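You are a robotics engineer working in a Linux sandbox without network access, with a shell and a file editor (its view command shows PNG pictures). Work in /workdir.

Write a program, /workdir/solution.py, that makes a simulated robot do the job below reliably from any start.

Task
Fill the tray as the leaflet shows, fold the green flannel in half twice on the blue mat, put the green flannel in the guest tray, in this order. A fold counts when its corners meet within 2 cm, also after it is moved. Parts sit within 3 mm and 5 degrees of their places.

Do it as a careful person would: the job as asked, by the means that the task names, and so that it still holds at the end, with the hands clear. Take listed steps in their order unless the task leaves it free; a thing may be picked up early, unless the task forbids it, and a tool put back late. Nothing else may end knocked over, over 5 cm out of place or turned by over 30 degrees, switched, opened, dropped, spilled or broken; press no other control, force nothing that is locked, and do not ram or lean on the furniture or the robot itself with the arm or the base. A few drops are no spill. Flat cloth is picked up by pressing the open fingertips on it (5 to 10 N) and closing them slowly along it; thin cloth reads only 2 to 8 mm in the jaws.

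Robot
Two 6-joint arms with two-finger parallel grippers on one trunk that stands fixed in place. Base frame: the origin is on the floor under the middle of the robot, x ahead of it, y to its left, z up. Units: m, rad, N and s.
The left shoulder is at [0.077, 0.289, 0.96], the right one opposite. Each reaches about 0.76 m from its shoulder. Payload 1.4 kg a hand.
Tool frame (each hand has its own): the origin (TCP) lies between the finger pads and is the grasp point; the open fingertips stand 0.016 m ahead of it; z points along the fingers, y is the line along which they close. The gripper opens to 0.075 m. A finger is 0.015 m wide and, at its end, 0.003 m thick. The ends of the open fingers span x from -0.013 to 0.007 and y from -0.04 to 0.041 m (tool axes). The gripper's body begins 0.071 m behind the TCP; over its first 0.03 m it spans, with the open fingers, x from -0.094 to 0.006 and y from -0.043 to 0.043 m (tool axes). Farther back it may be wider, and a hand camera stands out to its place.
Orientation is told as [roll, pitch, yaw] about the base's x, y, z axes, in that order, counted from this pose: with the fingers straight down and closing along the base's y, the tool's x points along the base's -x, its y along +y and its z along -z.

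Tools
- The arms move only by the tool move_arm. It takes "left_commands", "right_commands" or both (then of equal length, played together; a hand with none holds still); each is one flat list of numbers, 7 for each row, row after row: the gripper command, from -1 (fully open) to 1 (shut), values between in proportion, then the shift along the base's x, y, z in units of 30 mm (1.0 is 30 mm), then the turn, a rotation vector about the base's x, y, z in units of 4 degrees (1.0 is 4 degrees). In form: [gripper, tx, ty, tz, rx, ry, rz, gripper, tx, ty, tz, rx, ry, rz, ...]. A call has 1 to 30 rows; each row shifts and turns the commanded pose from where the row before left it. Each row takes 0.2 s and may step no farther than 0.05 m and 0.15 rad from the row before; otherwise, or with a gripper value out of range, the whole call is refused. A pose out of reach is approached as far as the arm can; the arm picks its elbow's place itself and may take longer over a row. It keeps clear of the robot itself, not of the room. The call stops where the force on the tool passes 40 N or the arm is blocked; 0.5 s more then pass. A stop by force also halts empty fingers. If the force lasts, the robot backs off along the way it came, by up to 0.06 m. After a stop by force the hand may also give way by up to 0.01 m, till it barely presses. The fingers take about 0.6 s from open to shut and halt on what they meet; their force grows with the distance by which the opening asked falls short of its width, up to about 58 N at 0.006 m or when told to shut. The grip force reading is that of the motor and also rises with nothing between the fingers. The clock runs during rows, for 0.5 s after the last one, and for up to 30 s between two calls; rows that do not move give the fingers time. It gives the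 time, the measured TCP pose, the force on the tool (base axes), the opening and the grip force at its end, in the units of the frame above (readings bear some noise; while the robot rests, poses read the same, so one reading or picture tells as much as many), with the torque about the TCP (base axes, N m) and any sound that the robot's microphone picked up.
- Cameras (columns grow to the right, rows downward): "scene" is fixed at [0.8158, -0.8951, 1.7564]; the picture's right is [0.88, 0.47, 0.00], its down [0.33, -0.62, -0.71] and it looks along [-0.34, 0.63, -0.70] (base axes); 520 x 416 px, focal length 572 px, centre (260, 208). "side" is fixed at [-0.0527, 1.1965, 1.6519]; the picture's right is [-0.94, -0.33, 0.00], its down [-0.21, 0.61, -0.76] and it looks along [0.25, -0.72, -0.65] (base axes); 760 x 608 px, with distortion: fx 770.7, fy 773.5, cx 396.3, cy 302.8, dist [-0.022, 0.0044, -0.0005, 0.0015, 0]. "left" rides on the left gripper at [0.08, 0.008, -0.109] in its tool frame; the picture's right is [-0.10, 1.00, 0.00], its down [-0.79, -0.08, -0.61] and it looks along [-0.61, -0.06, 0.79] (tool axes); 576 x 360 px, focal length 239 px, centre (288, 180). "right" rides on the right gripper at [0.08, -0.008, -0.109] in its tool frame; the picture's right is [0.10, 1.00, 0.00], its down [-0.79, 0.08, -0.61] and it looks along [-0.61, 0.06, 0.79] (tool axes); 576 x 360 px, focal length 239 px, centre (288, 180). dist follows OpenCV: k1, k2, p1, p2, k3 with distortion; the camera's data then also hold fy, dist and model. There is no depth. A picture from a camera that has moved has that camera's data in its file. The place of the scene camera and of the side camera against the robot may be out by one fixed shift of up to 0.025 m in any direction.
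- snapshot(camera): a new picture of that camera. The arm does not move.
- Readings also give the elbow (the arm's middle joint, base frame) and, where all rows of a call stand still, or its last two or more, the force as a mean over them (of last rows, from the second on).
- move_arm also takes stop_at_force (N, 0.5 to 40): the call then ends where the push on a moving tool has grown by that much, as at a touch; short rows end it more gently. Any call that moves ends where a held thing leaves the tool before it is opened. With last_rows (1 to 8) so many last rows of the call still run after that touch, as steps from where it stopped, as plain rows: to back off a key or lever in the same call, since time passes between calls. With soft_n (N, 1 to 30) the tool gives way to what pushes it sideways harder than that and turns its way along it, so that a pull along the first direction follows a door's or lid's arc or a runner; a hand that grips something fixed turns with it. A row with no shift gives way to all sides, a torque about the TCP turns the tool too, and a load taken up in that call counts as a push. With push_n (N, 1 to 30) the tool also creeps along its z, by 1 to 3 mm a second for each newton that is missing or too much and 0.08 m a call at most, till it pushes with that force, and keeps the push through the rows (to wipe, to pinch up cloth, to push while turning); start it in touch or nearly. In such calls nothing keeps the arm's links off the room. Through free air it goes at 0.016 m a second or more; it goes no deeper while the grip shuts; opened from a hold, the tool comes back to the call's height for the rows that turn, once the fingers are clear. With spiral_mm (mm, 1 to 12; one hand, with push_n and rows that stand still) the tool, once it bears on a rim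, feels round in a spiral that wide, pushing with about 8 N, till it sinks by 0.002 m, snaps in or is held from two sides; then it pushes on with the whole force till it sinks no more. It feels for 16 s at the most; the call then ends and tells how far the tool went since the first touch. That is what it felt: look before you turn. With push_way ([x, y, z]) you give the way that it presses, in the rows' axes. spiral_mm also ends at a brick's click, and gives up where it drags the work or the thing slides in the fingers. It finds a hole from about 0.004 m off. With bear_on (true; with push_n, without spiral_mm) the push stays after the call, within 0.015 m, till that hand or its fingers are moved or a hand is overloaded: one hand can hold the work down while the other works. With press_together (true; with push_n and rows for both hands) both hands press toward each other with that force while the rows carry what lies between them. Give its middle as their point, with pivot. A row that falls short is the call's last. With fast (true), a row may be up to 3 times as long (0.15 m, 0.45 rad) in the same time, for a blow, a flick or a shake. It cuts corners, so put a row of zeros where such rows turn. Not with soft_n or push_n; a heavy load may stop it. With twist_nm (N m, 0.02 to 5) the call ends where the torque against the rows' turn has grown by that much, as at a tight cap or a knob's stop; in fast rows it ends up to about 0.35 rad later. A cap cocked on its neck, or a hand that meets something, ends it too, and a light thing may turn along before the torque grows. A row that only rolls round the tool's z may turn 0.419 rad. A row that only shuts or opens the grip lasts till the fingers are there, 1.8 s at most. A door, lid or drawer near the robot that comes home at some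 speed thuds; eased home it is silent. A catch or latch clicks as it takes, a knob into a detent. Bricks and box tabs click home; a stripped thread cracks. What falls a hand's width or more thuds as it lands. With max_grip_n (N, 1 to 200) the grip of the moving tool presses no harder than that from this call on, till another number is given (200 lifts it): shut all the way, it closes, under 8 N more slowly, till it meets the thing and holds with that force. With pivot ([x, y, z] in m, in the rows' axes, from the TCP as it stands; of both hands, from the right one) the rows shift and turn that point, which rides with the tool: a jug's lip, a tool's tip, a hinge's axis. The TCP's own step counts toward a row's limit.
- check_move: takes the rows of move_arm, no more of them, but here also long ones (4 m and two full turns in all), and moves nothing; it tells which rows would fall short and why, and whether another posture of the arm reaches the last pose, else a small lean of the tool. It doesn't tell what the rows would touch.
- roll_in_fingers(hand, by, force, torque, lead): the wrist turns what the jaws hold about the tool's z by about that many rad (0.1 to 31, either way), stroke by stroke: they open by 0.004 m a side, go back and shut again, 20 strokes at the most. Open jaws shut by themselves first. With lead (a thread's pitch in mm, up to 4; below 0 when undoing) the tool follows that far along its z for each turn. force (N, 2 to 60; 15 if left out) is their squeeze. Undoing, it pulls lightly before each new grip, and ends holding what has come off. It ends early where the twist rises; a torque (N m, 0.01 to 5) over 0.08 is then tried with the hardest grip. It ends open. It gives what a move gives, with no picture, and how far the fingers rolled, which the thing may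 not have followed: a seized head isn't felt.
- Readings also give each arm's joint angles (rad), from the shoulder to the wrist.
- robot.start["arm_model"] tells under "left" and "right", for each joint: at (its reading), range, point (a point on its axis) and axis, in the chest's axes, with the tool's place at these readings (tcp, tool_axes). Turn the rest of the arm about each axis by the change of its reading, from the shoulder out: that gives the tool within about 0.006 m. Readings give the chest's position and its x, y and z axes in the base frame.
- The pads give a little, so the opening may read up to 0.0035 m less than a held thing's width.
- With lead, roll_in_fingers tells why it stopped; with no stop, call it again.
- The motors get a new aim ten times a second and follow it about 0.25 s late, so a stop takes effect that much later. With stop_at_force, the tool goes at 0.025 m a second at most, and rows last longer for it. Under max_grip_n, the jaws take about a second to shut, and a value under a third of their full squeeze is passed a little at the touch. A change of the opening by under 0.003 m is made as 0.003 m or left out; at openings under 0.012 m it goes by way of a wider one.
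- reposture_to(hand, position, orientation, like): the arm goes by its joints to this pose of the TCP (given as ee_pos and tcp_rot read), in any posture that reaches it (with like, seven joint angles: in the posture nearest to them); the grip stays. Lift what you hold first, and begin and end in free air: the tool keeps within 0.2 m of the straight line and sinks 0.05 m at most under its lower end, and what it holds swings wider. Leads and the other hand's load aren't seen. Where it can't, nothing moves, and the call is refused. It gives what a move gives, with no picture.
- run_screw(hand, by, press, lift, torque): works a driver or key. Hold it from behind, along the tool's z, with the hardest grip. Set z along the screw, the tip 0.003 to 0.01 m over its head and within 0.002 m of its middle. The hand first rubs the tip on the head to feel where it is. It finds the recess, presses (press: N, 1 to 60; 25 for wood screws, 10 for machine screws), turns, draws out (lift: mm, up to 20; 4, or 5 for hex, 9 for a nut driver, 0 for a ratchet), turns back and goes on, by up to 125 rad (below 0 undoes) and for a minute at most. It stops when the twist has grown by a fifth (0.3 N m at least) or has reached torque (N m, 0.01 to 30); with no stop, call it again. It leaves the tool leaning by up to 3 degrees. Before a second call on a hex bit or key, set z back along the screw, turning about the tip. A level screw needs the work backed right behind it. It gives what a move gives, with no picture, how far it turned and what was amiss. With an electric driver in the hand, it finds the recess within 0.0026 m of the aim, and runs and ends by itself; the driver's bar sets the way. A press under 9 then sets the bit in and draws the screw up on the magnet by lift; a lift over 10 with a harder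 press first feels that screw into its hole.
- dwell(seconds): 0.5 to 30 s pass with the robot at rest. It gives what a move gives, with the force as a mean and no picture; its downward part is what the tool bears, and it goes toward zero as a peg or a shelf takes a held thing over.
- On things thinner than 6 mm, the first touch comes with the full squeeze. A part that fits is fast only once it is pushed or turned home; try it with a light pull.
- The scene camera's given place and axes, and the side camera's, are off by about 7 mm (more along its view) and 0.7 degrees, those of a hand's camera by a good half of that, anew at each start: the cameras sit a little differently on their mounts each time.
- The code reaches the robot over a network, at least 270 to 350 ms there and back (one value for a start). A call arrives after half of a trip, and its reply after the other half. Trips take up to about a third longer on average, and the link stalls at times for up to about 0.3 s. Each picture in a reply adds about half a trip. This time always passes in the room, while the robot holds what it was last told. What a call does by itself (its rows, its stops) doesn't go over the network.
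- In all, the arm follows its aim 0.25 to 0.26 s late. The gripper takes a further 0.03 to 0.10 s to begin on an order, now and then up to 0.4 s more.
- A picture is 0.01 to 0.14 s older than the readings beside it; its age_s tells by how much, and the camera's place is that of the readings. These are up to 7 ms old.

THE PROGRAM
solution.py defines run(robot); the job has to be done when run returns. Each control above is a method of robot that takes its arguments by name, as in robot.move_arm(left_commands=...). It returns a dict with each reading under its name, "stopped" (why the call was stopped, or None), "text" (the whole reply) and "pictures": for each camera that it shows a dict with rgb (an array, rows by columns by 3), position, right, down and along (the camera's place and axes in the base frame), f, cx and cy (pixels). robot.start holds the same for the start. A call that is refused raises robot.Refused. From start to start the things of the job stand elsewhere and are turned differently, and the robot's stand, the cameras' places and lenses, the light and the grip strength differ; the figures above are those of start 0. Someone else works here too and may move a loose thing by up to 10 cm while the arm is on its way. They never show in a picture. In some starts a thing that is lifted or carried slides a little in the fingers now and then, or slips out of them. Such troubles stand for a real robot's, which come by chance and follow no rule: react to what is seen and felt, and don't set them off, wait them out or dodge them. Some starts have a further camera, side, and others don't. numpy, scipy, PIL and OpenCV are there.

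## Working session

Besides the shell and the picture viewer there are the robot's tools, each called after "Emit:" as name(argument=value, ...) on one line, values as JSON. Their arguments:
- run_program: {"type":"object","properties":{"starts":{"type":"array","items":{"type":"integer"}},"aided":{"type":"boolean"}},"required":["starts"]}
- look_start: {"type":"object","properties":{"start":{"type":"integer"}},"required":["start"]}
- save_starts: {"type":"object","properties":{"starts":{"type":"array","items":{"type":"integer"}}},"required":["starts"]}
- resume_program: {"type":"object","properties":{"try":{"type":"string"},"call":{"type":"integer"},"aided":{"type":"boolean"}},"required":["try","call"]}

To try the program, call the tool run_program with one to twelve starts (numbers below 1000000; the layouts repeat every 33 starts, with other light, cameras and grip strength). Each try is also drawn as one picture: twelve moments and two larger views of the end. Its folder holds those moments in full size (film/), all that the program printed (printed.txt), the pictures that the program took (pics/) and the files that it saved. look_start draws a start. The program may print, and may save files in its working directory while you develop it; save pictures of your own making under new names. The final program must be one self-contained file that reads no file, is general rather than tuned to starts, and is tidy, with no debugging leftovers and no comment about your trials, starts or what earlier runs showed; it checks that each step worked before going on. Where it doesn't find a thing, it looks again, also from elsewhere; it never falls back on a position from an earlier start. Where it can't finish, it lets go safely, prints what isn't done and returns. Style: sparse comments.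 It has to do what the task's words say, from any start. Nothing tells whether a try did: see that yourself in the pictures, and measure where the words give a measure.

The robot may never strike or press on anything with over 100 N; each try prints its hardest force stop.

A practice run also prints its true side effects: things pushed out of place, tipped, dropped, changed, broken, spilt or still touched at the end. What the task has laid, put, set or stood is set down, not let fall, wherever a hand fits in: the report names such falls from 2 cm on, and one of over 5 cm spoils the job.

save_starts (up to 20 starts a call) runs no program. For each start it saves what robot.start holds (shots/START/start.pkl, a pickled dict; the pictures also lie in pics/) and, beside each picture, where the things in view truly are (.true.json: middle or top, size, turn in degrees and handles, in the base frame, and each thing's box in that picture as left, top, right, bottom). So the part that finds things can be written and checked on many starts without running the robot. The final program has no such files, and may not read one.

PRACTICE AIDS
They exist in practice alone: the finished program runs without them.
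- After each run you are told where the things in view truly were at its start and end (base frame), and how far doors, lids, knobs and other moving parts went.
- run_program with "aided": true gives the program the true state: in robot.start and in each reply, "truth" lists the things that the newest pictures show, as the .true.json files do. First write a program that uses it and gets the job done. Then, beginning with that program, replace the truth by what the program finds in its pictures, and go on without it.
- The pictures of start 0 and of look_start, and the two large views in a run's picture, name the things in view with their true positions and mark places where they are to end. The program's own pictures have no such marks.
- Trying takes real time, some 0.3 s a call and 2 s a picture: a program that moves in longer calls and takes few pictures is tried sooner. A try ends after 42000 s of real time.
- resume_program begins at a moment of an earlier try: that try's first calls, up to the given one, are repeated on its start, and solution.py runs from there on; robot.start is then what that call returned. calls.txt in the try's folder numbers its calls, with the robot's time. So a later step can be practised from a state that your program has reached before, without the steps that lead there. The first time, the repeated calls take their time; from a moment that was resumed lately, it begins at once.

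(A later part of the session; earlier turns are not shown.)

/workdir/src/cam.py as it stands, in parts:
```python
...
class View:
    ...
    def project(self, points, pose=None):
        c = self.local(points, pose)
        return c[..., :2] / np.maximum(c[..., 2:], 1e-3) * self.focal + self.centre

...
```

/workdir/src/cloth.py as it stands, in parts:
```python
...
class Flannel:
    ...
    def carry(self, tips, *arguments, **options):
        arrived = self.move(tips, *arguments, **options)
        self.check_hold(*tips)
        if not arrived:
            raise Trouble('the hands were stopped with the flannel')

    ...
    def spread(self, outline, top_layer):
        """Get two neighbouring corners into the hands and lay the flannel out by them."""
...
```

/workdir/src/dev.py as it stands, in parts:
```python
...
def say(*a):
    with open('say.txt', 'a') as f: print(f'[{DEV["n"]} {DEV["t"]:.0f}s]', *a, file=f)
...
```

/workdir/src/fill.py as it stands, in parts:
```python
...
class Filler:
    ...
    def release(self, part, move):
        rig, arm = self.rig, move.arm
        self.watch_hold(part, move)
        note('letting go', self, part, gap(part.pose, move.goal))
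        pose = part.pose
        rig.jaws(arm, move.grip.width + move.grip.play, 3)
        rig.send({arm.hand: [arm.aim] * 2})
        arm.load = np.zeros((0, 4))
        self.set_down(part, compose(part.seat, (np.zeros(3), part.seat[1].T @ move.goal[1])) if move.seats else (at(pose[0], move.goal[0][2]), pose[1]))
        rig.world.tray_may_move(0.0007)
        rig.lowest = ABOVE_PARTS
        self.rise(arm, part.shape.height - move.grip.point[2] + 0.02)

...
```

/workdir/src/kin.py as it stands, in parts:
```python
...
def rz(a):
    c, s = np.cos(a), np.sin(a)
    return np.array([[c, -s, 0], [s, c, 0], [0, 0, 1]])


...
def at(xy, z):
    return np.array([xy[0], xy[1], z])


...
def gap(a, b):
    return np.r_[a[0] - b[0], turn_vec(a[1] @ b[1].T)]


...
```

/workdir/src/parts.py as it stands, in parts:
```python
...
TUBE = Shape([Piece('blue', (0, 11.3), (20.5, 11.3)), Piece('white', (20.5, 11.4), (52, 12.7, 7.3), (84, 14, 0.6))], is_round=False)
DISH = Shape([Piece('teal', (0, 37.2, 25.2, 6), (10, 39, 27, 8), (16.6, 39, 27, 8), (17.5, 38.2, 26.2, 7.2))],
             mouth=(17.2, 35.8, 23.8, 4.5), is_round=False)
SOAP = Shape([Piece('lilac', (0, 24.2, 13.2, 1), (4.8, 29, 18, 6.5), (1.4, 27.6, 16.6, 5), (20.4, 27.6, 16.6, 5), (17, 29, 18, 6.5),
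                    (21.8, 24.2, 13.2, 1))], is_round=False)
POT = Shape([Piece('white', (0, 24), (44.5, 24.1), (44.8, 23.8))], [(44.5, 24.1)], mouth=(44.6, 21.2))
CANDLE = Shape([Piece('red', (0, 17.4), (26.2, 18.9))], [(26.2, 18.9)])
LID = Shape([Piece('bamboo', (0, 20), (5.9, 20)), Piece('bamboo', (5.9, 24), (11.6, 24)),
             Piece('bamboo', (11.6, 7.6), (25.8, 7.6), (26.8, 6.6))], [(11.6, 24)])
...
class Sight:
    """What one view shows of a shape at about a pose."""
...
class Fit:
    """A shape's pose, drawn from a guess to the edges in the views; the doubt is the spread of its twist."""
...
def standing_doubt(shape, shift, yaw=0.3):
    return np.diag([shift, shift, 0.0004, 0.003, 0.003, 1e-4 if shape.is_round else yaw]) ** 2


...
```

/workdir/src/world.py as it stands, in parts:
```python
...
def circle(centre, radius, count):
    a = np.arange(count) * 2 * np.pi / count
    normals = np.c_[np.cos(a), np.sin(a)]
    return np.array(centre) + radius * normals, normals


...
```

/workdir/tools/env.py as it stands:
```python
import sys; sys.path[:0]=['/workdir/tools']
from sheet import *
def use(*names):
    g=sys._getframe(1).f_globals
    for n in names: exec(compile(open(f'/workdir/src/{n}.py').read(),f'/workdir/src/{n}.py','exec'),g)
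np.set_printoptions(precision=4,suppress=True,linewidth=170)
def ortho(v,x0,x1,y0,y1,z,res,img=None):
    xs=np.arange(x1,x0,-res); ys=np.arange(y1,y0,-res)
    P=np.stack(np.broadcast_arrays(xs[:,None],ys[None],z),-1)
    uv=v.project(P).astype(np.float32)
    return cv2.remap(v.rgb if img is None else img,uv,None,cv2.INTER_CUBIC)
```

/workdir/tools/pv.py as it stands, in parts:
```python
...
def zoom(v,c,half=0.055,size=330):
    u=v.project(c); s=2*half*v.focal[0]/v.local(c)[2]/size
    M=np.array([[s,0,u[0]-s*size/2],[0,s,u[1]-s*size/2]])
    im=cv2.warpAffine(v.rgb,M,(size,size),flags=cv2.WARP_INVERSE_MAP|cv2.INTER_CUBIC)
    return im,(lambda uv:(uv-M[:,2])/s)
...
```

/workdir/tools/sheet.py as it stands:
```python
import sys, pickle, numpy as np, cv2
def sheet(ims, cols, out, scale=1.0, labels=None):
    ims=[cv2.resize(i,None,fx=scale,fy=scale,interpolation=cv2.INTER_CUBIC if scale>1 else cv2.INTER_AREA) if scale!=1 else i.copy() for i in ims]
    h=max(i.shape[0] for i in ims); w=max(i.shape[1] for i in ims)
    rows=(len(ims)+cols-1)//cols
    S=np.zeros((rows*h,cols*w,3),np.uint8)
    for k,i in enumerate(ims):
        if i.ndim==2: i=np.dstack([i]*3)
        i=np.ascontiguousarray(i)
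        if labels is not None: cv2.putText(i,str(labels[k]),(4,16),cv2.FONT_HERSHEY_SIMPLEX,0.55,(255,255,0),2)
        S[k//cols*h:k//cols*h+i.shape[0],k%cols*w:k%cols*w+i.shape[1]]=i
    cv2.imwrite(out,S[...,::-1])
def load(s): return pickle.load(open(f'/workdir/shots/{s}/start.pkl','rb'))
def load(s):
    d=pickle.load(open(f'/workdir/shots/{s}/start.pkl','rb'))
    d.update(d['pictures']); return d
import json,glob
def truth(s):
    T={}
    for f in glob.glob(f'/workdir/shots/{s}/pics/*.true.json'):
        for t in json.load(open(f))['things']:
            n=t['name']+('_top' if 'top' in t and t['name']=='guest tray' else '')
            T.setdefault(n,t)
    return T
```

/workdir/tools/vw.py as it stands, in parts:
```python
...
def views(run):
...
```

View /workdir/v/a.png

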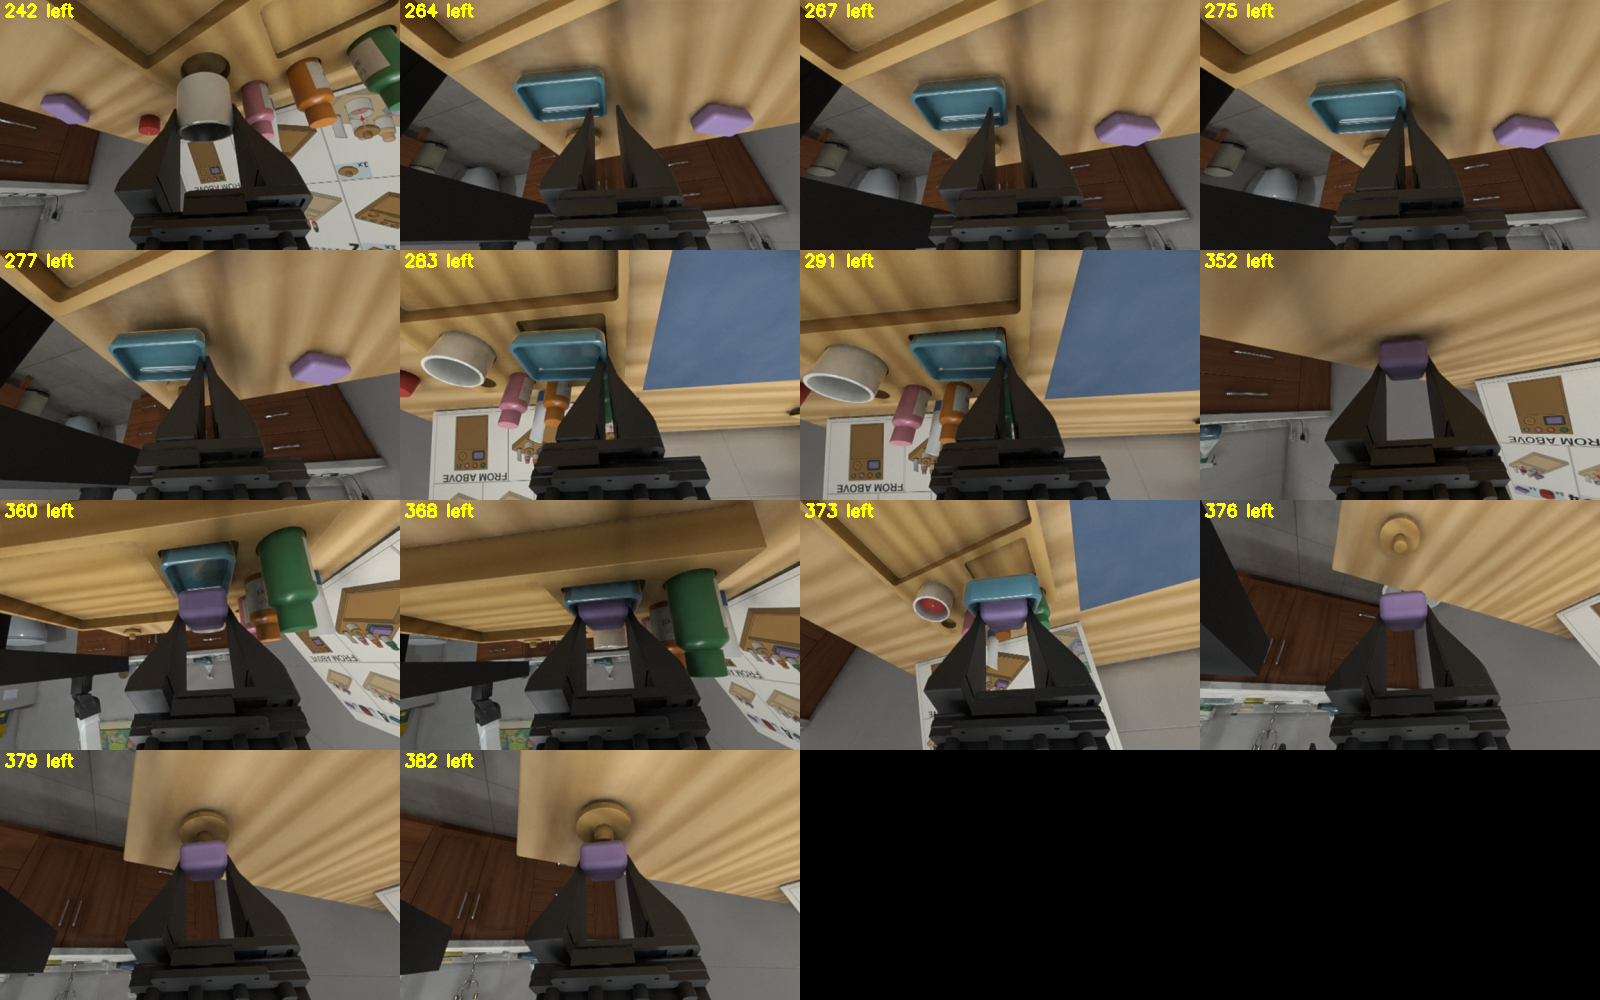

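```bash
cd /workdir; grep -n -B4 -A6 "left the tool" runs/028_start5/say.txt runs/029_start*/say.txt | cut -c1-220; ls runs | tr '\n' ' ' | cut -c1-300; grep -l "left the tool" runs/*/say.txt
```

```text
runs/028_start5/say.txt-127-[207 368s] refit pot m0.83 c0.96 s1.0 err(2,-1,1)
runs/028_start5/say.txt-128-[208 370s] close in pot (1.2,-0.2,0.5|-0.0,-0.3,-0.0)
runs/028_start5/say.txt-129-[210 374s] shut pot -1.2
runs/028_start5/say.txt-130-[211 374s] gripped pot m0.86 c0.96 s0.8 err(2,-1,-0)
runs/028_start5/say.txt:131:[212 377s] STOP stopped in row 4 (right hand): the held thing left the tool; the commanded pose is now the measured one []
runs/028_start5/say.txt-132-[212 377s] trouble pot the pot has slipped out of the fingers
runs/028_start5/say.txt-133-[226 408s] refit dish m0.74 c0.91 s2.7 err(-1,0,-1)-0
runs/028_start5/say.txt-134-[226 408s] refit candle m0.88 c0.99 s3.5 err(0,0,-1)
runs/028_start5/say.txt-135-[226 408s] refit soap m0.94 c0.99 s3.2 err(0,0,-0)0
runs/028_start5/say.txt-136-[226 408s] refit lid m0.78 c0.99 s1.0 err(-1,-1,0)
runs/028_start5/say.txt-137-[226 408s] found pot m0.90 c0.99 s3.3 err(-0,-0,-1)
--
runs/028_start5/say.txt-208-[338 597s] close in soap (0.4,-0.4,0.6|0.1,0.3,-0.4)
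runs/028_start5/say.txt-209-[340 601s] shut soap -0.4
runs/028_start5/say.txt-210-[341 601s] gripped soap m0.61 c0.92 s0.8 err(0,-1,-0)-0
runs/028_start5/say.txt-211-[343 603s] held soap m0.35 c0.74 s0.8 err(0,-1,0)-0 tilt1 [0.35 (0.0,0.0,0.1|0.0,0.0,0.0); 0.38 (-0.1,0.0,0.3|-0.1,1.1,0.1)]
runs/028_start5/say.txt:212:[344 606s] STOP stopped in row 6 (left hand): the held thing left the tool; the commanded pose is now the measured one []
runs/028_start5/say.txt-213-[344 606s] trouble soap the soap has slipped out of the fingers
runs/028_start5/say.txt-214-[358 640s] refit lid m0.69 c0.99 s1.0 err(-0,-2,0)
runs/028_start5/say.txt-215-[358 640s] found soap m0.24 c0.97 s3.0 err(1,-0,-7)-2 tilt90
runs/028_start5/say.txt-216-[358 640s] plan soap None
runs/028_start5/say.txt-217-[358 640s] trouble soap the soap cannot be taken
runs/028_start5/say.txt-218-[369 665s] refit lid m0.73 c0.99 s1.0 err(-0,-1,0)
--
runs/029_start20/say.txt-119-[197 337s] close in pot (0.5,0.8,-0.4|0.2,-0.3,-0.1)
runs/029_start20/say.txt-120-[199 340s] shut pot -0.1
runs/029_start20/say.txt-121-[200 340s] gripped pot m0.61 c0.91 s0.8 err(0,-1,-1)
runs/029_start20/say.txt-122-[202 342s] held pot m0.60 c0.94 s0.8 err(1,-1,-0) tilt1 [0.60 (-0.0,0.1,-0.1|0.0,0.0,0.0); 0.68 (0.4,0.2,1.2|0.4,-1.5,0.0)]
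runs/029_start20/say.txt:123:[203 346s] STOP stopped in row 8 (right hand): the held thing left the tool; the commanded pose is now the measured one [] {'right': array([ 0.411, -0.123,  0.824])}
runs/029_start20/say.txt-124-[203 346s] trouble pot the pot has slipped out of the fingers
runs/029_start20/say.txt-125-[217 377s] refit dish m0.80 c0.98 s2.4 err(-0,-0,-1)-0
runs/029_start20/say.txt-126-[217 377s] refit candle m0.91 c0.99 s3.4 err(0,-0,-1)
runs/029_start20/say.txt-127-[217 377s] refit soap m0.93 c0.99 s3.0 err(0,-0,-0)0
runs/029_start20/say.txt-128-[217 377s] found pot m0.90 c0.99 s3.0 err(0,0,-1)
runs/029_start20/say.txt-129-[217 377s] found lid m0.33 c0.82 s3.4 err(206,265,28)
003_start0 004_start0 004_start10 004_start2 005_start15 006_start10 007_start0 008_start0 009_start0 009_start3 010_start0 010_start3 010_start31 011_start0 011_start1 011_start10 011_start18 011_start23 011_start27 011_start3 011_start31 011_start5 012_start10 013_start10 014_start12 014_start4 01
runs/008_start0/say.txt
runs/009_start3/say.txt
runs/010_start0/say.txt
runs/011_start0/say.txt
runs/011_start18/say.txt
runs/011_start27/say.txt
runs/015_start10/say.txt
runs/022_start10/say.txt
runs/022_start11/say.txt
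runs/022_start15/say.txt
runs/022_start18/say.txt
runs/022_start27/say.txt
runs/022_start31/say.txt
runs/022_start4/say.txt
runs/022_start8/say.txt
runs/023_start10/say.txt
runs/023_start16/say.txt
runs/023_start18/say.txt
runs/023_start2/say.txt
runs/023_start4/say.txt
runs/023_start6/say.txt
runs/024_start0/say.txt
runs/024_start10/say.txt
runs/024_start15/say.txt
runs/024_start18/say.txt
runs/024_start31/say.txt
runs/024_start4/say.txt
runs/024_start5/say.txt
runs/028_start5/say.txt
runs/029_start20/say.txt
```

```bash
cd /workdir; for s in runs/029_start*; do echo $s; grep -h "held" $s/say.txt | awk '{print}' | python3 -c "
import sys,re
for l in sys.stdin:
    m=re.search(r'\[(\S+) \((.*?)\); (\S+) \((.*?)\)\]\s*$',l)
    if not m: continue
    a,b=float(m[1]),float(m[3]); t=[float(x) for x in re.split('[,|]',m[4])]
    if b>a+.1 and (max(map(abs,t[:3]))>2.5 or max(map(abs,t[3:]))>3): print('  ',l.strip()[:150])
"; done
```

```text
runs/029_start1
   [166 274s] held toothpaste m0.57 c0.97 s0.6 err(0,-0,-0)-3 tilt1 [0.32 (0.0,0.1,0.0|0.1,-0.0,0.0); 0.57 (0.1,0.2,2.9|-0.0,-0.3,0.0)]
   [255 403s] held dish m0.75 c0.94 s0.6 err(-1,-0,-1)-0 tilt1 [0.49 (0.1,0.2,0.3|0.2,0.0,-0.2); 0.75 (-2.5,0.1,3.6|-0.0,-0.5,0.3)]
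   [339 529s] held soap m0.70 c0.96 s0.8 err(2,-1,-0)-1 tilt1 [0.48 (0.0,-0.1,0.1|-0.0,-0.0,0.1); 0.70 (-1.5,0.0,1.5|0.2,5.6,0.0)]
runs/029_start13
   [144 250s] held pink bottle m0.62 c0.63 s0.5 err(1,-0,-2) tilt1 [0.50 (-0.0,-0.1,0.1|-0.1,0.0,-0.0); 0.62 (-2.9,-0.9,-1.7|-1.1,3.4,-0.0)]
runs/029_start2
runs/029_start20
runs/029_start24
   [95 169s] held orange bottle m0.45 c0.38 s0.8 err(2,-4,-0) tilt1 [0.29 (0.0,-0.1,0.1|-0.1,-0.0,0.0); 0.45 (3.0,0.3,-0.2|0.1,-2.9,0.0)]
   [224 366s] held pot m0.73 c0.96 s0.5 err(3,0,-2) tilt1 [0.34 (-0.0,0.0,0.1|0.0,-0.0,-0.0); 0.73 (-2.7,-0.8,0.3|-1.2,3.8,0.0)]
runs/029_start27
   [210 360s] held pot m0.69 c0.91 s0.6 err(0,0,-1) tilt1 [0.52 (-0.0,-0.1,0.1|-0.0,0.1,-0.0); 0.69 (-2.9,-0.7,-0.2|-0.8,2.9,-0.0)]
runs/029_start3
runs/029_start31
   [277 479s] held dish m0.51 c0.95 s0.8 err(0,-1,-1)1 tilt2 [0.36 (0.2,0.1,-0.3|-0.0,-0.1,-0.2); 0.51 (-0.4,-2.0,-3.0|-1.2,0.1,-0.1)]
runs/029_start38
   [224 390s] held pot m0.85 c0.90 s0.5 err(0,-1,-1) [0.45 (-0.1,-0.0,0.0|-0.1,0.1,-0.0); 0.85 (-2.1,-1.2,-0.6|-1.8,3.1,-0.0)]
runs/029_start4
runs/029_start7
   [53 108s] held green bottle m0.44 c0.52 s0.5 err(1,-1,0) tilt1 [0.29 (0.1,0.2,0.0|0.1,-0.0,0.0); 0.44 (3.6,-0.8,-0.3|-0.7,-3.2,0.0)]
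   [257 447s] held dish m0.45 c0.86 s0.8 err(2,0,-1)-1 tilt3 [0.24 (-0.0,0.1,0.1|0.1,0.0,-0.0); 0.45 (1.2,0.5,-2.7|0.5,-1.1,-0.1)]
runs/029_start9
```

```bash
cd /workdir; cat tools/g1.py; for p in toothpaste dish soap; do for s in runs/029_start* runs/028_start*; do echo -n "${s#runs/} "; grep -h "\(plan\|check\|lowered\|letting go\) $p" $s/say.txt | sed -e 's/^\[[^]]*\] //' -e "s/ $p//" -e 's/letting go/LG/' -e 's/(\([-0-9.,]*\)|[-0-9.,]*)$//' | tr '\n' ';' | cut -c1-190; echo; done; done
```

```text
from env import *
use("kin","cam","world","rig","parts","plan")
import time
TN=dict(zip(['green bottle','orange bottle','pink bottle','toothpaste','dish','soap','pot','candle','lid'],['green mini bottle','orange mini bottle','pink mini bottle','mini toothpaste','teal dish','lilac soap','china pot','red votive candle','bamboo lid']))
def fake_rig(s):
    d=load(s); T=truth(s)
    class Robot:
        start=d
        class Refused(Exception): pass
    rig=Rig(Robot())
    rig.world=World(np.r_[np.array(T['blue mat']['top'][:2])-[.025,.425],0],np.r_[T['blue mat']['top'][:2],0])
    for h,a in rig.arms.items(): a.aim=a.read=PARKED[h]; a.q=ik(h,PARKED[h]); a.unsure=False
    return rig,T
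if __name__=='__main__':
  for s in map(int,sys.argv[1:]):
    rig,T=fake_rig(s); tray=Fixtures(rig.world); parts=kit(tray); t=time.time(); out=[]
    if any(TN[p.name] not in T for p in parts): print(s,'missing',[p.name for p in parts if TN[p.name] not in T]); continue
    for p in parts: p.put((at(T[TN[p.name]]['centre'],TABLE),rz(np.radians(T[TN[p.name]]['yaw']))))
    rig.things=parts
    for p in parts:
        o=p.name[:3]+':'
        for k in range(3):
            m=Planner(rig,p).first_move(k==0)
            if m is None: o+='NONE!!!(%.2f,%.2f)'%tuple(p.pose[0][:2]); p.put(p.seat); break
            o+='%s%d/%.1f=%d'%(m.arm.hand[0],p.grips.index(m.grip),m.lean,m.merit*100)+('!' if m.merit<.25 else '')+('' if m.seats else '>'); p.put(m.goal)
            if m.seats: break
        out.append(o)
    print(s,rig.world.tray[:2].round(2),'%.0fs'%(time.time()-t),' '.join(out),flush=True)
029_start1 plan right grip0 lean0.7 merit0.85 seat;lowered True;LG ;check m0.85 c0.96 s0.8 err(1,0,0)-4 at(138,-77,12) ;

029_start13 plan right grip1 lean0.6 merit0.84 stop;lowered True;LG ;plan right grip0 lean0.6 merit0.83 seat;lowered True;LG ;check m0.83 c0.96 s0.8 err(1,-0,-0)0 at(138,-78,12) ;

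029_start2 plan right grip0 lean0.3 merit0.93 seat;lowered True;LG ;check m0.87 c0.96 s0.8 err(1,0,0)-1 at(138,-79,12) ;

029_start20 plan right grip1 lean0.3 merit0.90 seat;lowered True;LG ;check m0.85 c0.96 s0.8 err(0,-0,0)-2 at(139,-78,12) ;

029_start24 plan right grip0 lean0.7 merit0.85 seat;lowered True;LG ;check m0.82 c0.96 s0.8 err(1,0,0)-5 at(138,-77,12) ;

029_start27 plan left grip0 lean0.6 merit0.86 seat;lowered True;LG ;check m0.82 c0.96 s0.8 err(0,0,0)0 at(140,-78,12) ;

029_start3 plan right grip0 lean0.6 merit0.87 seat;lowered True;LG ;check m0.87 c0.96 s0.8 err(1,-0,0)-1 at(138,-77,12) ;

029_start31 plan None;plan None;plan None;plan None;

029_start38 plan right grip0 lean0.9 merit0.74 seat;lowered True;LG ;check m0.72 c0.96 s0.8 err(1,-1,0)2 at(138,-77,12) ;

029_start4 plan right grip1 lean0.7 merit0.83 stop;lowered True;LG ;plan right grip0 lean0.5 merit0.84 seat;lowered True;LG ;check m0.85 c0.96 s0.8 err(0,0,-0)-1 at(138,-78,12) ;

029_start7 plan right grip0 lean0.7 merit0.80 seat;lowered True;LG ;check m0.78 c0.96 s0.8 err(0,0,-0)-2 at(138,-77,12) ;

029_start9 plan right grip0 lean0.3 merit0.96 seat;lowered True;LG ;check m0.83 c0.96 s0.8 err(0,0,-0)-2 at(138,-77,12) ;

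028_start0 plan right grip0 lean0.7 merit0.85 seat;lowered True;check m0.52 c0.96 s0.8 err(-0,0,-4)-2 at(140,-77,12) ;

028_start15 plan right grip0 lean0.4 merit0.91 seat;lowered True;check m0.68 c0.96 s0.8 err(2,2,-4)1 at(138,-77,12) ;

028_start5 plan right grip0 lean0.9 merit0.74 seat;lowered True;check m0.52 c0.96 s0.7 err(0,-1,-4)-1 at(139,-77,12) ;

029_start1 plan right grip1 lean0.4 merit0.60 seat;lowered True;LG ;check m0.49 c0.95 s0.7 err(1,-5,-4)-2 tilt6 at(82,52,24) ;

029_start13 plan right grip1 lean0.5 merit0.57 seat;lowered True;LG ;check m0.76 c0.95 s0.7 err(-1,0,0)0 at(80,49,20) ;

029_start2 plan right grip3 lean0.2 merit0.63 seat;lowered True;LG ;check m0.85 c0.92 s0.7 err(-0,-1,0)0 at(81,49,20) ;

029_start20 plan left grip2 lean0.3 merit0.66 seat;lowered True;LG ;check m0.78 c0.95 s1.0 err(0,0,0)0 at(82,48,20) ;

029_start24 plan right grip1 lean0.6 merit0.54 seat;lowered True;LG ;plan right grip1 lean0.6 merit0.53 seat;lowered False;LG ;plan right grip1 lean0.6 merit0.54 seat;lowered True;LG ;plan right grip1 l

029_start27 plan left grip4 lean-0.0 merit0.62 seat;lowered True;LG ;check m0.81 c0.95 s1.0 err(-1,0,0)-0 at(81,49,20) ;

029_start3 plan left grip4 lean0.3 merit0.61 seat;lowered True;LG ;check m0.81 c0.95 s0.8 err(-0,-0,0)0 at(82,49,20) ;

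029_start31 plan left grip2 lean0.3 merit0.66 seat;lowered True;LG ;check m0.84 c0.95 s0.8 err(-1,-0,0)0 at(80,49,20) ;

029_start38 plan left grip2 lean0.4 merit0.61 seat;lowered False;LG ;check m0.52 c0.89 s0.8 err(-7,-1,-4)0 tilt10 at(87,47,24) ;

029_start4 plan right grip1 lean0.3 merit0.66 seat;lowered True;LG ;check m0.81 c0.95 s0.8 err(-1,-0,0)-0 at(80,48,20) ;

029_start7 plan right grip1 lean0.5 merit0.57 seat;lowered True;LG ;plan left grip2 lean0.3 merit0.65 seat;lowered True;LG ;check m0.72 c0.95 s0.7 err(-0,-0,0)0 at(82,49,20) ;

029_start9 plan right grip1 lean0.3 merit0.64 seat;lowered True;LG ;check m0.76 c0.95 s0.7 err(0,-0,0)-0 at(80,49,20) ;

028_start0 plan left grip4 lean0.3 merit0.65 seat;lowered True;check m0.79 c0.95 s0.8 err(-1,1,1)0 at(81,47,20) ;

028_start15 plan left grip2 lean0.3 merit0.70 seat;lowered True;check m0.81 c0.95 s1.0 err(0,0,0)-0 at(79,49,20) ;

028_start5 plan left grip2 lean0.4 merit0.66 seat;lowered True;check m0.80 c0.95 s0.7 err(-1,-1,1)1 at(80,49,20) ;

029_start1 plan right grip0 lean0.5 merit0.90 seat;lowered True;LG ;check m0.93 c0.96 s0.7 err(0,-1,0)0 at(82,46,25) ;

029_start13 plan right grip1 lean0.6 merit0.76 stop;lowered True;LG ;plan right grip0 lean0.6 merit0.81 seat;lowered True;LG ;check m0.62 c0.96 s0.7 err(1,0,-0)3 at(78,49,25) ;

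029_start2 plan right grip1 lean0.3 merit0.71 seat;lowered True;LG ;check m0.89 c0.96 s0.7 err(0,-0,0)1 at(79,48,25) ;

029_start20 plan left grip0 lean0.3 merit0.93 seat;lowered True;LG ;check m0.78 c0.96 s1.0 err(1,-1,0)0 at(80,51,25) ;

029_start24 plan right grip0 lean0.7 merit0.84 seat;lowered True;LG ;check m0.82 c0.96 s0.7 err(0,-0,-0)-1 at(82,50,25) ;

029_start27 plan left grip0 lean0.3 merit0.95 seat;lowered True;LG ;check m0.71 c0.96 s1.0 err(-0,-1,0)1 at(81,51,25) ;

029_start3 plan right grip0 lean0.6 merit0.85 seat;lowered True;LG ;check m0.59 c0.96 s0.6 err(2,-1,-0)3 at(79,50,25) ;

029_start31 plan left grip1 lean0.7 merit0.57 seat;lowered True;LG ;check m0.01 c0.00 s0.7 err(8,-5,-83)-73 tilt29 at(72,54,108) ;

029_start38 plan left grip0 lean0.8 merit0.78 seat;lowered True;LG ;check m0.93 c0.96 s0.7 err(-1,-0,1)-0 at(80,49,25) ;

029_start4 plan right grip0 lean0.4 merit0.88 seat;lowered True;LG ;check m0.90 c0.96 s0.7 err(-0,-0,0)0 at(78,49,25) ;

029_start7 plan left grip0 lean0.6 merit0.86 seat;lowered True;LG ;check m0.68 c0.96 s0.7 err(-0,-0,0)0 at(82,51,25) ;

029_start9 plan right grip0 lean0.4 merit0.88 seat;lowered True;LG ;check m0.82 c0.96 s0.7 err(0,0,-0)1 at(79,50,25) ;

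028_start0 plan right grip0 lean0.6 merit0.85 seat;lowered True;check m0.82 c0.96 s0.7 err(1,1,-1)0 at(77,47,25) ;

028_start15 plan right grip1 lean-0.5 merit0.48 stop;lowered True;plan left grip0 lean0.3 merit0.85 seat;lowered True;check m0.85 c0.96 s1.0 err(1,0,-1)-1 at(79,49,25) ;

028_start5 plan left grip0 lean0.8 merit0.78 seat;plan None;plan None;plan None;
```

```bash
cd /workdir; python3 - <<'E'
import json,glob,re,collections
t=json.load(open(glob.glob('shots/0/pics/*scene.true.json')[0]))
for x in (t if isinstance(t,list) else t.get('things',t)): 
    if any(k in x['name'] for k in('bottle','tooth','pot','dish','soap','candle','lid')): print({k:v for k,v in x.items() if k!='box'})
M=collections.defaultdict(list)
for f in glob.glob('runs/029*/say.txt'):
    for l in open(f):
        m=re.search(r'found (.*?) m(\S+) c(\S+) s(\S+) err\((.*?)\)',l)
        if m:
            e=max(abs(float(x)) for x in m[5].split(','))
            M[m[1],e<6].append(round(float(m[2])*float(m[3]),2))
for k in sorted(M): print(k,sorted(M[k])[:8] if k[1] else sorted(M[k])[-8:])
E
```

```text
{'name': 'green mini bottle', 'centre': [0.665, -0.061, 0.781], 'size': [0.03, 0.03, 0.082], 'yaw': 22.0, 'tilt': 0, 'foot_top_z': [0.74, 0.822]}
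{'name': 'orange mini bottle', 'centre': [0.614, -0.189, 0.781], 'size': [0.03, 0.03, 0.082], 'yaw': -105.0, 'tilt': 0, 'foot_top_z': [0.74, 0.822]}
{'name': 'pink mini bottle', 'centre': [0.569, -0.277, 0.781], 'size': [0.03, 0.03, 0.082], 'yaw': 121.0, 'tilt': 0, 'foot_top_z': [0.74, 0.822]}
{'name': 'mini toothpaste', 'centre': [0.668, -0.148, 0.782], 'size': [0.028, 0.024, 0.084], 'yaw': 118.0, 'tilt': 0, 'foot_top_z': [0.74, 0.824]}
{'name': 'teal dish', 'centre': [0.326, -0.172, 0.749], 'size': [0.078, 0.054, 0.018], 'yaw': -90.0, 'tilt': 0, 'foot_top_z': [0.74, 0.758]}
{'name': 'lilac soap', 'centre': [0.413, -0.186, 0.751], 'size': [0.058, 0.036, 0.022], 'yaw': -32.0, 'tilt': 0, 'foot_top_z': [0.74, 0.762]}
{'name': 'china pot', 'centre': [0.439, -0.294, 0.762], 'size': [0.048, 0.048, 0.045], 'yaw': -32.0, 'tilt': 0, 'foot_top_z': [0.74, 0.785]}
{'name': 'red votive candle', 'centre': [0.5, -0.188, 0.754], 'size': [0.038, 0.038, 0.027], 'yaw': 49.0, 'tilt': 0, 'foot_top_z': [0.74, 0.767]}
{'name': 'bamboo lid', 'centre': [0.354, -0.287, 0.753], 'size': [0.048, 0.048, 0.027], 'yaw': 105.0, 'tilt': 0, 'foot_top_z': [0.74, 0.767]}
('candle', True) [0.72, 0.73, 0.74, 0.77, 0.77, 0.79, 0.81, 0.81]
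('dish', True) [0.48, 0.55, 0.56, 0.56, 0.6, 0.61, 0.63, 0.63]
('green bottle', True) [0.48, 0.48, 0.54, 0.56, 0.57, 0.58, 0.59, 0.64]
('lid', False) [0.22, 0.22, 0.23, 0.23, 0.25, 0.27, 0.31, 0.32]
('lid', True) [0.47, 0.57, 0.64, 0.65, 0.65, 0.66, 0.69, 0.7]
('orange bottle', True) [0.55, 0.57, 0.6, 0.61, 0.61, 0.63, 0.63, 0.64]
('pink bottle', True) [0.64, 0.66, 0.68, 0.69, 0.7, 0.71, 0.72, 0.78]
('pot', True) [0.71, 0.72, 0.73, 0.73, 0.73, 0.76, 0.81, 0.83]
('soap', True) [0.7, 0.77, 0.78, 0.81, 0.82, 0.84, 0.85, 0.86]
('toothpaste', True) [0.58, 0.58, 0.6, 0.65, 0.66, 0.66, 0.68, 0.71]
```

```bash
cd /workdir; for s in runs/029_start{1,24,20,38,7,9,13,2}; do echo -n "${s#runs/029_} "; grep -h "toothpaste" $s/say.txt | grep "err(" | sed -E 's/^\[([0-9]+)[^]]*\] (\w)\w* toothpaste.*err\([^)]*\)(-?[0-9]+).*/\1\2:\3/' | tr '\n' ' '; echo; done; cat tools/pv.py; cat tools/env.py
```

```text
start1 39f:-3 41r:-4 76r:-4 110r:-4 149r:-4 152r:-4 155r:-3 164g:-3 166h:-3 168h:-3 172h:-3 180h:-3 185c:-4 
start24 39f:3 41r:4 120r:-1 154r:-3 157r:-4 160r:-4 169g:-4 171h:-4 173h:-5 177h:-4 184h:-5 189c:-5 
start20 39f:-3 78r:-3 154r:-2 157r:-3 160r:-3 164g:-3 166h:-3 168h:-4 172h:-4 182h:-3 187c:-2 
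start38 39f:4 41r:3 125r:4 162r:4 165r:3 168r:3 172g:2 174h:2 176h:2 180h:3 188h:3 193c:2 
start7 39f:-0 76r:0 114r:1 152r:-1 155r:-1 158r:-2 167g:-2 169h:-2 171h:-2 175h:-2 183h:-2 188c:-2 
start9 39f:0 75r:-3 164r:-1 167r:-0 170r:-1 179g:-1 181h:-1 183h:-1 187h:-1 197h:-1 202c:-2 
start13 39f:-1 41r:-3 75r:-2 111r:-2 152r:-1 155r:0 158r:2 162g:2 164h:2 166h:2 170h:2 178h:2 184r:2 187r:1 190r:1 194g:1 196h:1 198h:1 202h:1 212h:1 217c:0 
start2 39f:-0 155r:-2 158r:-3 161r:-2 165g:-2 167h:-2 169h:-2 173h:-2 185h:-2 190c:-1 
from vw import *
NAMES = ['green mini bottle','orange mini bottle','pink mini bottle','mini toothpaste','teal dish','lilac soap','china pot','red votive candle','bamboo lid']
def closeups(s,run='025'):
    V={v.n:v for v in views(f'{run}_start{s}')}; out={}
    for l in open(f'/workdir/runs/{run}_start{s}/say.txt'):
        for n in NAMES:
            if 'close '+n in l: out.setdefault(n,[]).append(V[int(l.split()[-2])])
    return out,V
def place(s,v,n):
    T=truth(s); t=T[n]; tray=np.array(T['blue mat']['top'])-[.025,.425,0]
    w=v.world[0]; p=rz(w[2])@(np.array(t['centre'])-tray); return at(p[:2]+w[:2],TABLE), np.radians(t['yaw'])+w[2]
def zoom(v,c,half=0.055,size=330):
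    u=v.project(c); s=2*half*v.focal[0]/v.local(c)[2]/size
    M=np.array([[s,0,u[0]-s*size/2],[0,s,u[1]-s*size/2]])
    im=cv2.warpAffine(v.rgb,M,(size,size),flags=cv2.WARP_INVERSE_MAP|cv2.INTER_CUBIC)
    return im,(lambda uv:(uv-M[:,2])/s)
if __name__=='__main__':
    ims=[];lab=[]
    D={s:closeups(s)[0] for s in (0,12,15)}
    for k in sys.argv[1].split(','):
        n=NAMES[int(k)]; row=[(s,v) for s in D for v in D[s].get(n,[])]
        row.sort(key=lambda sv:-unit(place(sv[0],sv[1],n)[0]-sv[1].pose[0])[2])
        for s,v in row[:3]+row[-2:]:
            h=truth(s)[n]['size'][2]
            ims.append(zoom(v,place(s,v,n)[0]+h/2*UP,0.055 if int(k)<5 else .04)[0][::-1,::-1]); lab.append(f'{s}:{v.n}')
    sheet(ims,5,'../v/a.png',1,lab)
import sys; sys.path[:0]=['/workdir/tools']
from sheet import *
def use(*names):
    g=sys._getframe(1).f_globals
    for n in names: exec(compile(open(f'/workdir/src/{n}.py').read(),f'/workdir/src/{n}.py','exec'),g)
np.set_printoptions(precision=4,suppress=True,linewidth=170)
def ortho(v,x0,x1,y0,y1,z,res,img=None):
    xs=np.arange(x1,x0,-res); ys=np.arange(y1,y0,-res)
    P=np.stack(np.broadcast_arrays(xs[:,None],ys[None],z),-1)
    uv=v.project(P).astype(np.float32)
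    return cv2.remap(v.rgb if img is None else img,uv,None,cv2.INTER_CUBIC)
```

```bash
cd /workdir/tools; cat > p4.py <<'E'
from pv import *
use('rig','parts','plan')
SH={'tube':(TUBE,'mini toothpaste'),'dish':(DISH,'teal dish'),'soap':(SOAP,'lilac soap'),'pot':(POT,'china pot'),'lid':(LID,'bamboo lid'),'candle':(CANDLE,'red votive candle')}
def tpose(v,key,start):
    sh,n=SH[key]; t=[t for t in v.truth if t['name']==n][0]; T=truth(start)
    tr=[t for t in v.truth if t['name']=='guest tray']; m=np.array(tr[0]['centre']) if tr else np.array(T['blue mat']['top'])-[.025,.425,0]
    w=v.world[0]; c=rz(w[2])@(np.array(t['centre'])-at(m,0))+at(w,0)
    return (c-sh.middle,rz(np.radians(t['yaw'])+w[2])),t
def draw(v,sh,pose,half=.05,size=500,fit=None):
    im,f=zoom(v,carry(pose,sh.middle),half,size); im=im.copy()
    for P,col in((pose,(0,255,0)),)+(((fit,(255,0,0)),) if fit else ()):
        s=Sight(v,sh,P,[])
        for u in f(v.project(carry(P,s.points))): cv2.circle(im,tuple(np.round(u).astype(int)),1,col,-1)
    return im[::-1,::-1]
if __name__=='__main__':
    ims=[];lab=[]; key=sys.argv[1]
    for a in sys.argv[2:]:
        run,s,n=a.split(':'); v=[v for v in views(f'{run}_start{s}') if v.n==int(n)][0]
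        P,t=tpose(v,key,int(s)); sh=SH[key][0]
        fit=Fit(sh,P,[v],standing_doubt(sh,.002,.3),[])
        print(a,t['yaw'],t['size'],np.degrees(gap(fit.pose,P)[5]).round(1),np.degrees(np.sqrt(fit.spread[5,5])).round(1),fit.met.round(2))
        ims+= [zoom(v,carry(P,sh.middle),.05,500)[0][::-1,::-1],draw(v,sh,P,fit=fit.pose)]; lab+=[a,a]
    sheet(ims,4,'../v/a.png',1,lab)
E
python3 p4.py tube 029:1:185 029:24:189 029:38:193 029:1:152
```

```text
Traceback (most recent call last):
  File "/workdir/tools/p4.py", line 19, in <module>
    P,t=tpose(v,key,int(s)); sh=SH[key][0]
        ~~~~~^^^^^^^^^^^^^^
  File "/workdir/tools/p4.py", line 6, in tpose
    tr=[t for t in v.truth if t['name']=='guest tray']; m=np.array(tr[0]['centre']) if tr else np.array(T['blue mat']['top'])-[.025,.425,0]
                                                                   ~~~~~^^^^^^^^^^
KeyError: 'centre'
```

```bash
cd /workdir/tools; sed -i "s/if t\['name'\]=='guest tray'\]/if t['name']=='guest tray' and 'centre' in t]/" p4.py; python3 p4.py tube 029:1:185 029:24:189 029:38:193 029:1:152
```

```text
029:1:185 -86.0 [0.028, 0.024, 0.084] -1.9 4.7 0.68
029:24:189 -85.0 [0.028, 0.024, 0.084] -3.5 4.6 0.65
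029:38:193 87.0 [0.028, 0.024, 0.084] -3.0 2.7 0.63
029:1:152 -103.0 [0.028, 0.024, 0.084] 0.2 4.7 0.85
```

View /workdir/v/a.png

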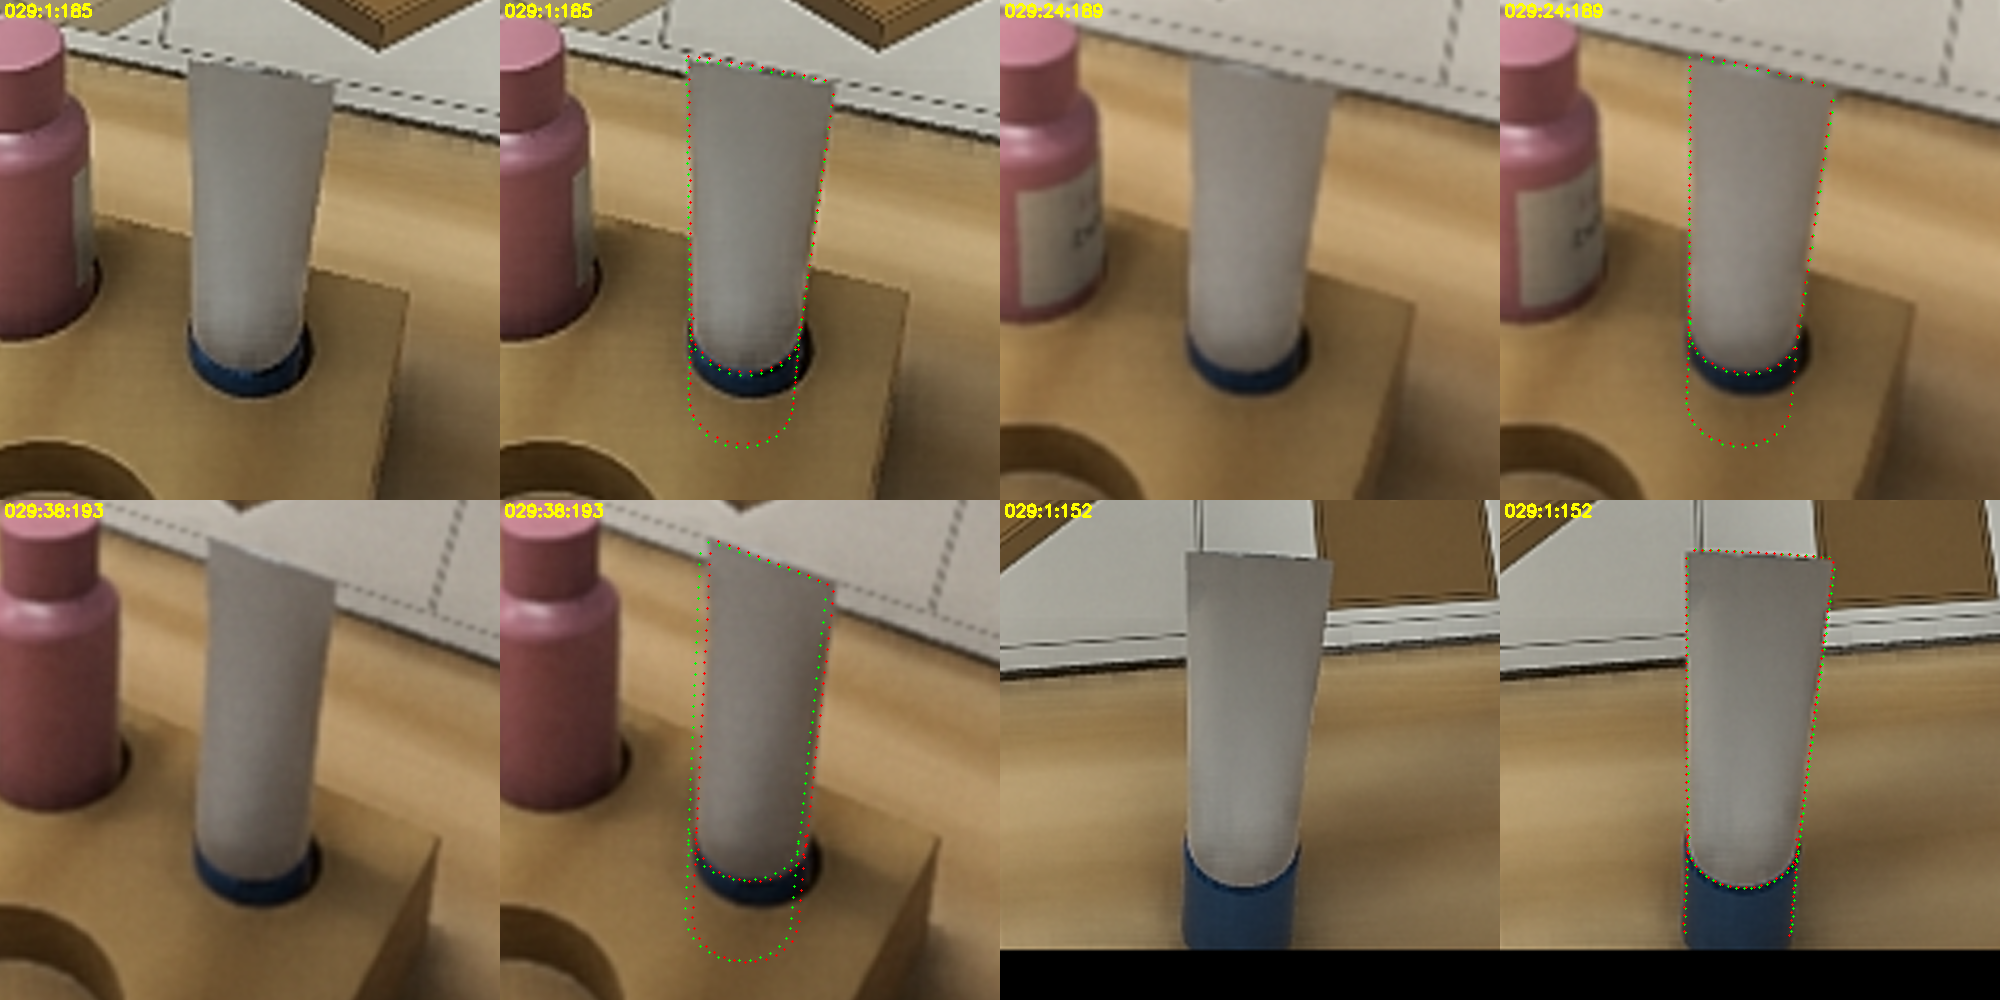

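```bash
cd /workdir/tools; python3 - <<'E'
from env import *
import re,collections
N=['green mini bottle','orange mini bottle','pink mini bottle','mini toothpaste','china pot','teal dish','red votive candle','lilac soap','bamboo lid']
P=collections.defaultdict(list)
for s in range(33):
    T=truth(s); tray=np.array(T['blue mat']['top'][:2])-[.025,.425]
    for n in N:
        if n in T: P[n].append(np.r_[np.array(T[n]['centre'][:2])-tray,s])
for n in N:
    a=np.array(P[n]); print(n,len(a),a[:,:2].min(0).round(3),a[:,:2].max(0).round(3),[(int(r[2]),r[:2].round(2).tolist()) for r in a if r[1]>-.125])
M=collections.defaultdict(list)
for f in glob.glob('../runs/029*/say.txt'):
    for l in open(f):
        m=re.search(r'check (.*?) m(\S+) c(\S+) s(\S+) err\((.*?)\)(.*)',l)
        if m: M[m[1]].append('%.2f/%s%s'%(float(m[2])*float(m[3]),m[4],'T' if 'tilt' in m[6] else ''))
for k in M: print(k,' '.join(sorted(M[k])))
E
```

```text
green mini bottle 33 [-0.188 -0.335] [ 0.212 -0.061] [(0, [0.21, -0.06])]
orange mini bottle 33 [ 0.004 -0.328] [ 0.236 -0.065] [(29, [0.21, -0.06])]
pink mini bottle 33 [-0.161 -0.33 ] [ 0.281 -0.104] [(20, [0.21, -0.1]), (26, [0.21, -0.12])]
mini toothpaste 33 [-0.059 -0.325] [ 0.221 -0.03 ] [(31, [0.22, -0.03])]
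china pot 33 [-0.156 -0.333] [ 0.16  -0.157] []
teal dish 33 [-0.171 -0.283] [ 0.192 -0.156] []
red votive candle 33 [-0.024 -0.339] [ 0.214 -0.081] [(2, [0.2, -0.08])]
lilac soap 33 [-0.154 -0.298] [ 0.183 -0.152] []
bamboo lid 33 [-0.177 -0.329] [ 0.068 -0.183] []
green bottle 0.56/0.7 0.59/0.7 0.64/0.7 0.66/0.7 0.67/0.7 0.71/0.7 0.71/0.7 0.71/0.7 0.74/0.7 0.76/0.7 0.81/0.7 0.81/0.7
orange bottle 0.49/0.7 0.54/0.7 0.61/0.7 0.63/0.7 0.67/0.7 0.67/0.7 0.68/0.7 0.69/0.7 0.75/0.7 0.75/0.7 0.76/0.7 0.82/0.7
pink bottle 0.64/0.7 0.65/0.7 0.70/0.7 0.73/0.7 0.77/0.7 0.80/0.7 0.80/0.7 0.81/0.7 0.81/0.7 0.83/0.7 0.83/0.7 0.84/0.7
toothpaste 0.69/0.8 0.75/0.8 0.79/0.8 0.79/0.8 0.80/0.8 0.80/0.8 0.82/0.8 0.82/0.8 0.82/0.8 0.84/0.8 0.84/0.8
pot 0.77/0.8 0.80/0.8 0.81/0.8 0.82/0.8 0.85/0.8 0.85/0.8 0.85/0.8 0.86/0.8 0.88/0.8 0.88/0.8 0.89/0.8 0.89/0.8
dish 0.46/0.8T 0.47/0.7T 0.68/0.7 0.72/0.7 0.72/0.7 0.74/1.0 0.77/0.8 0.77/0.8 0.77/1.0 0.78/0.7 0.80/0.8
candle 0.23/0.3 0.29/0.2 0.47/0.3 0.57/0.3 0.59/0.3 0.70/0.4 0.70/0.4 0.71/0.4 0.72/0.3 0.73/0.4 0.80/0.3 0.80/0.3
soap 0.00/0.7T 0.57/0.6 0.60/0.7 0.65/0.7 0.68/1.0 0.75/1.0 0.79/0.7 0.79/0.7 0.85/0.7 0.86/0.7 0.89/0.7 0.89/0.7
lid 0.64/1.0 0.69/1.0 0.72/0.9 0.74/1.0 0.76/1.0 0.77/0.9 0.77/0.9 0.78/1.0 0.80/1.0 0.80/1.0
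```

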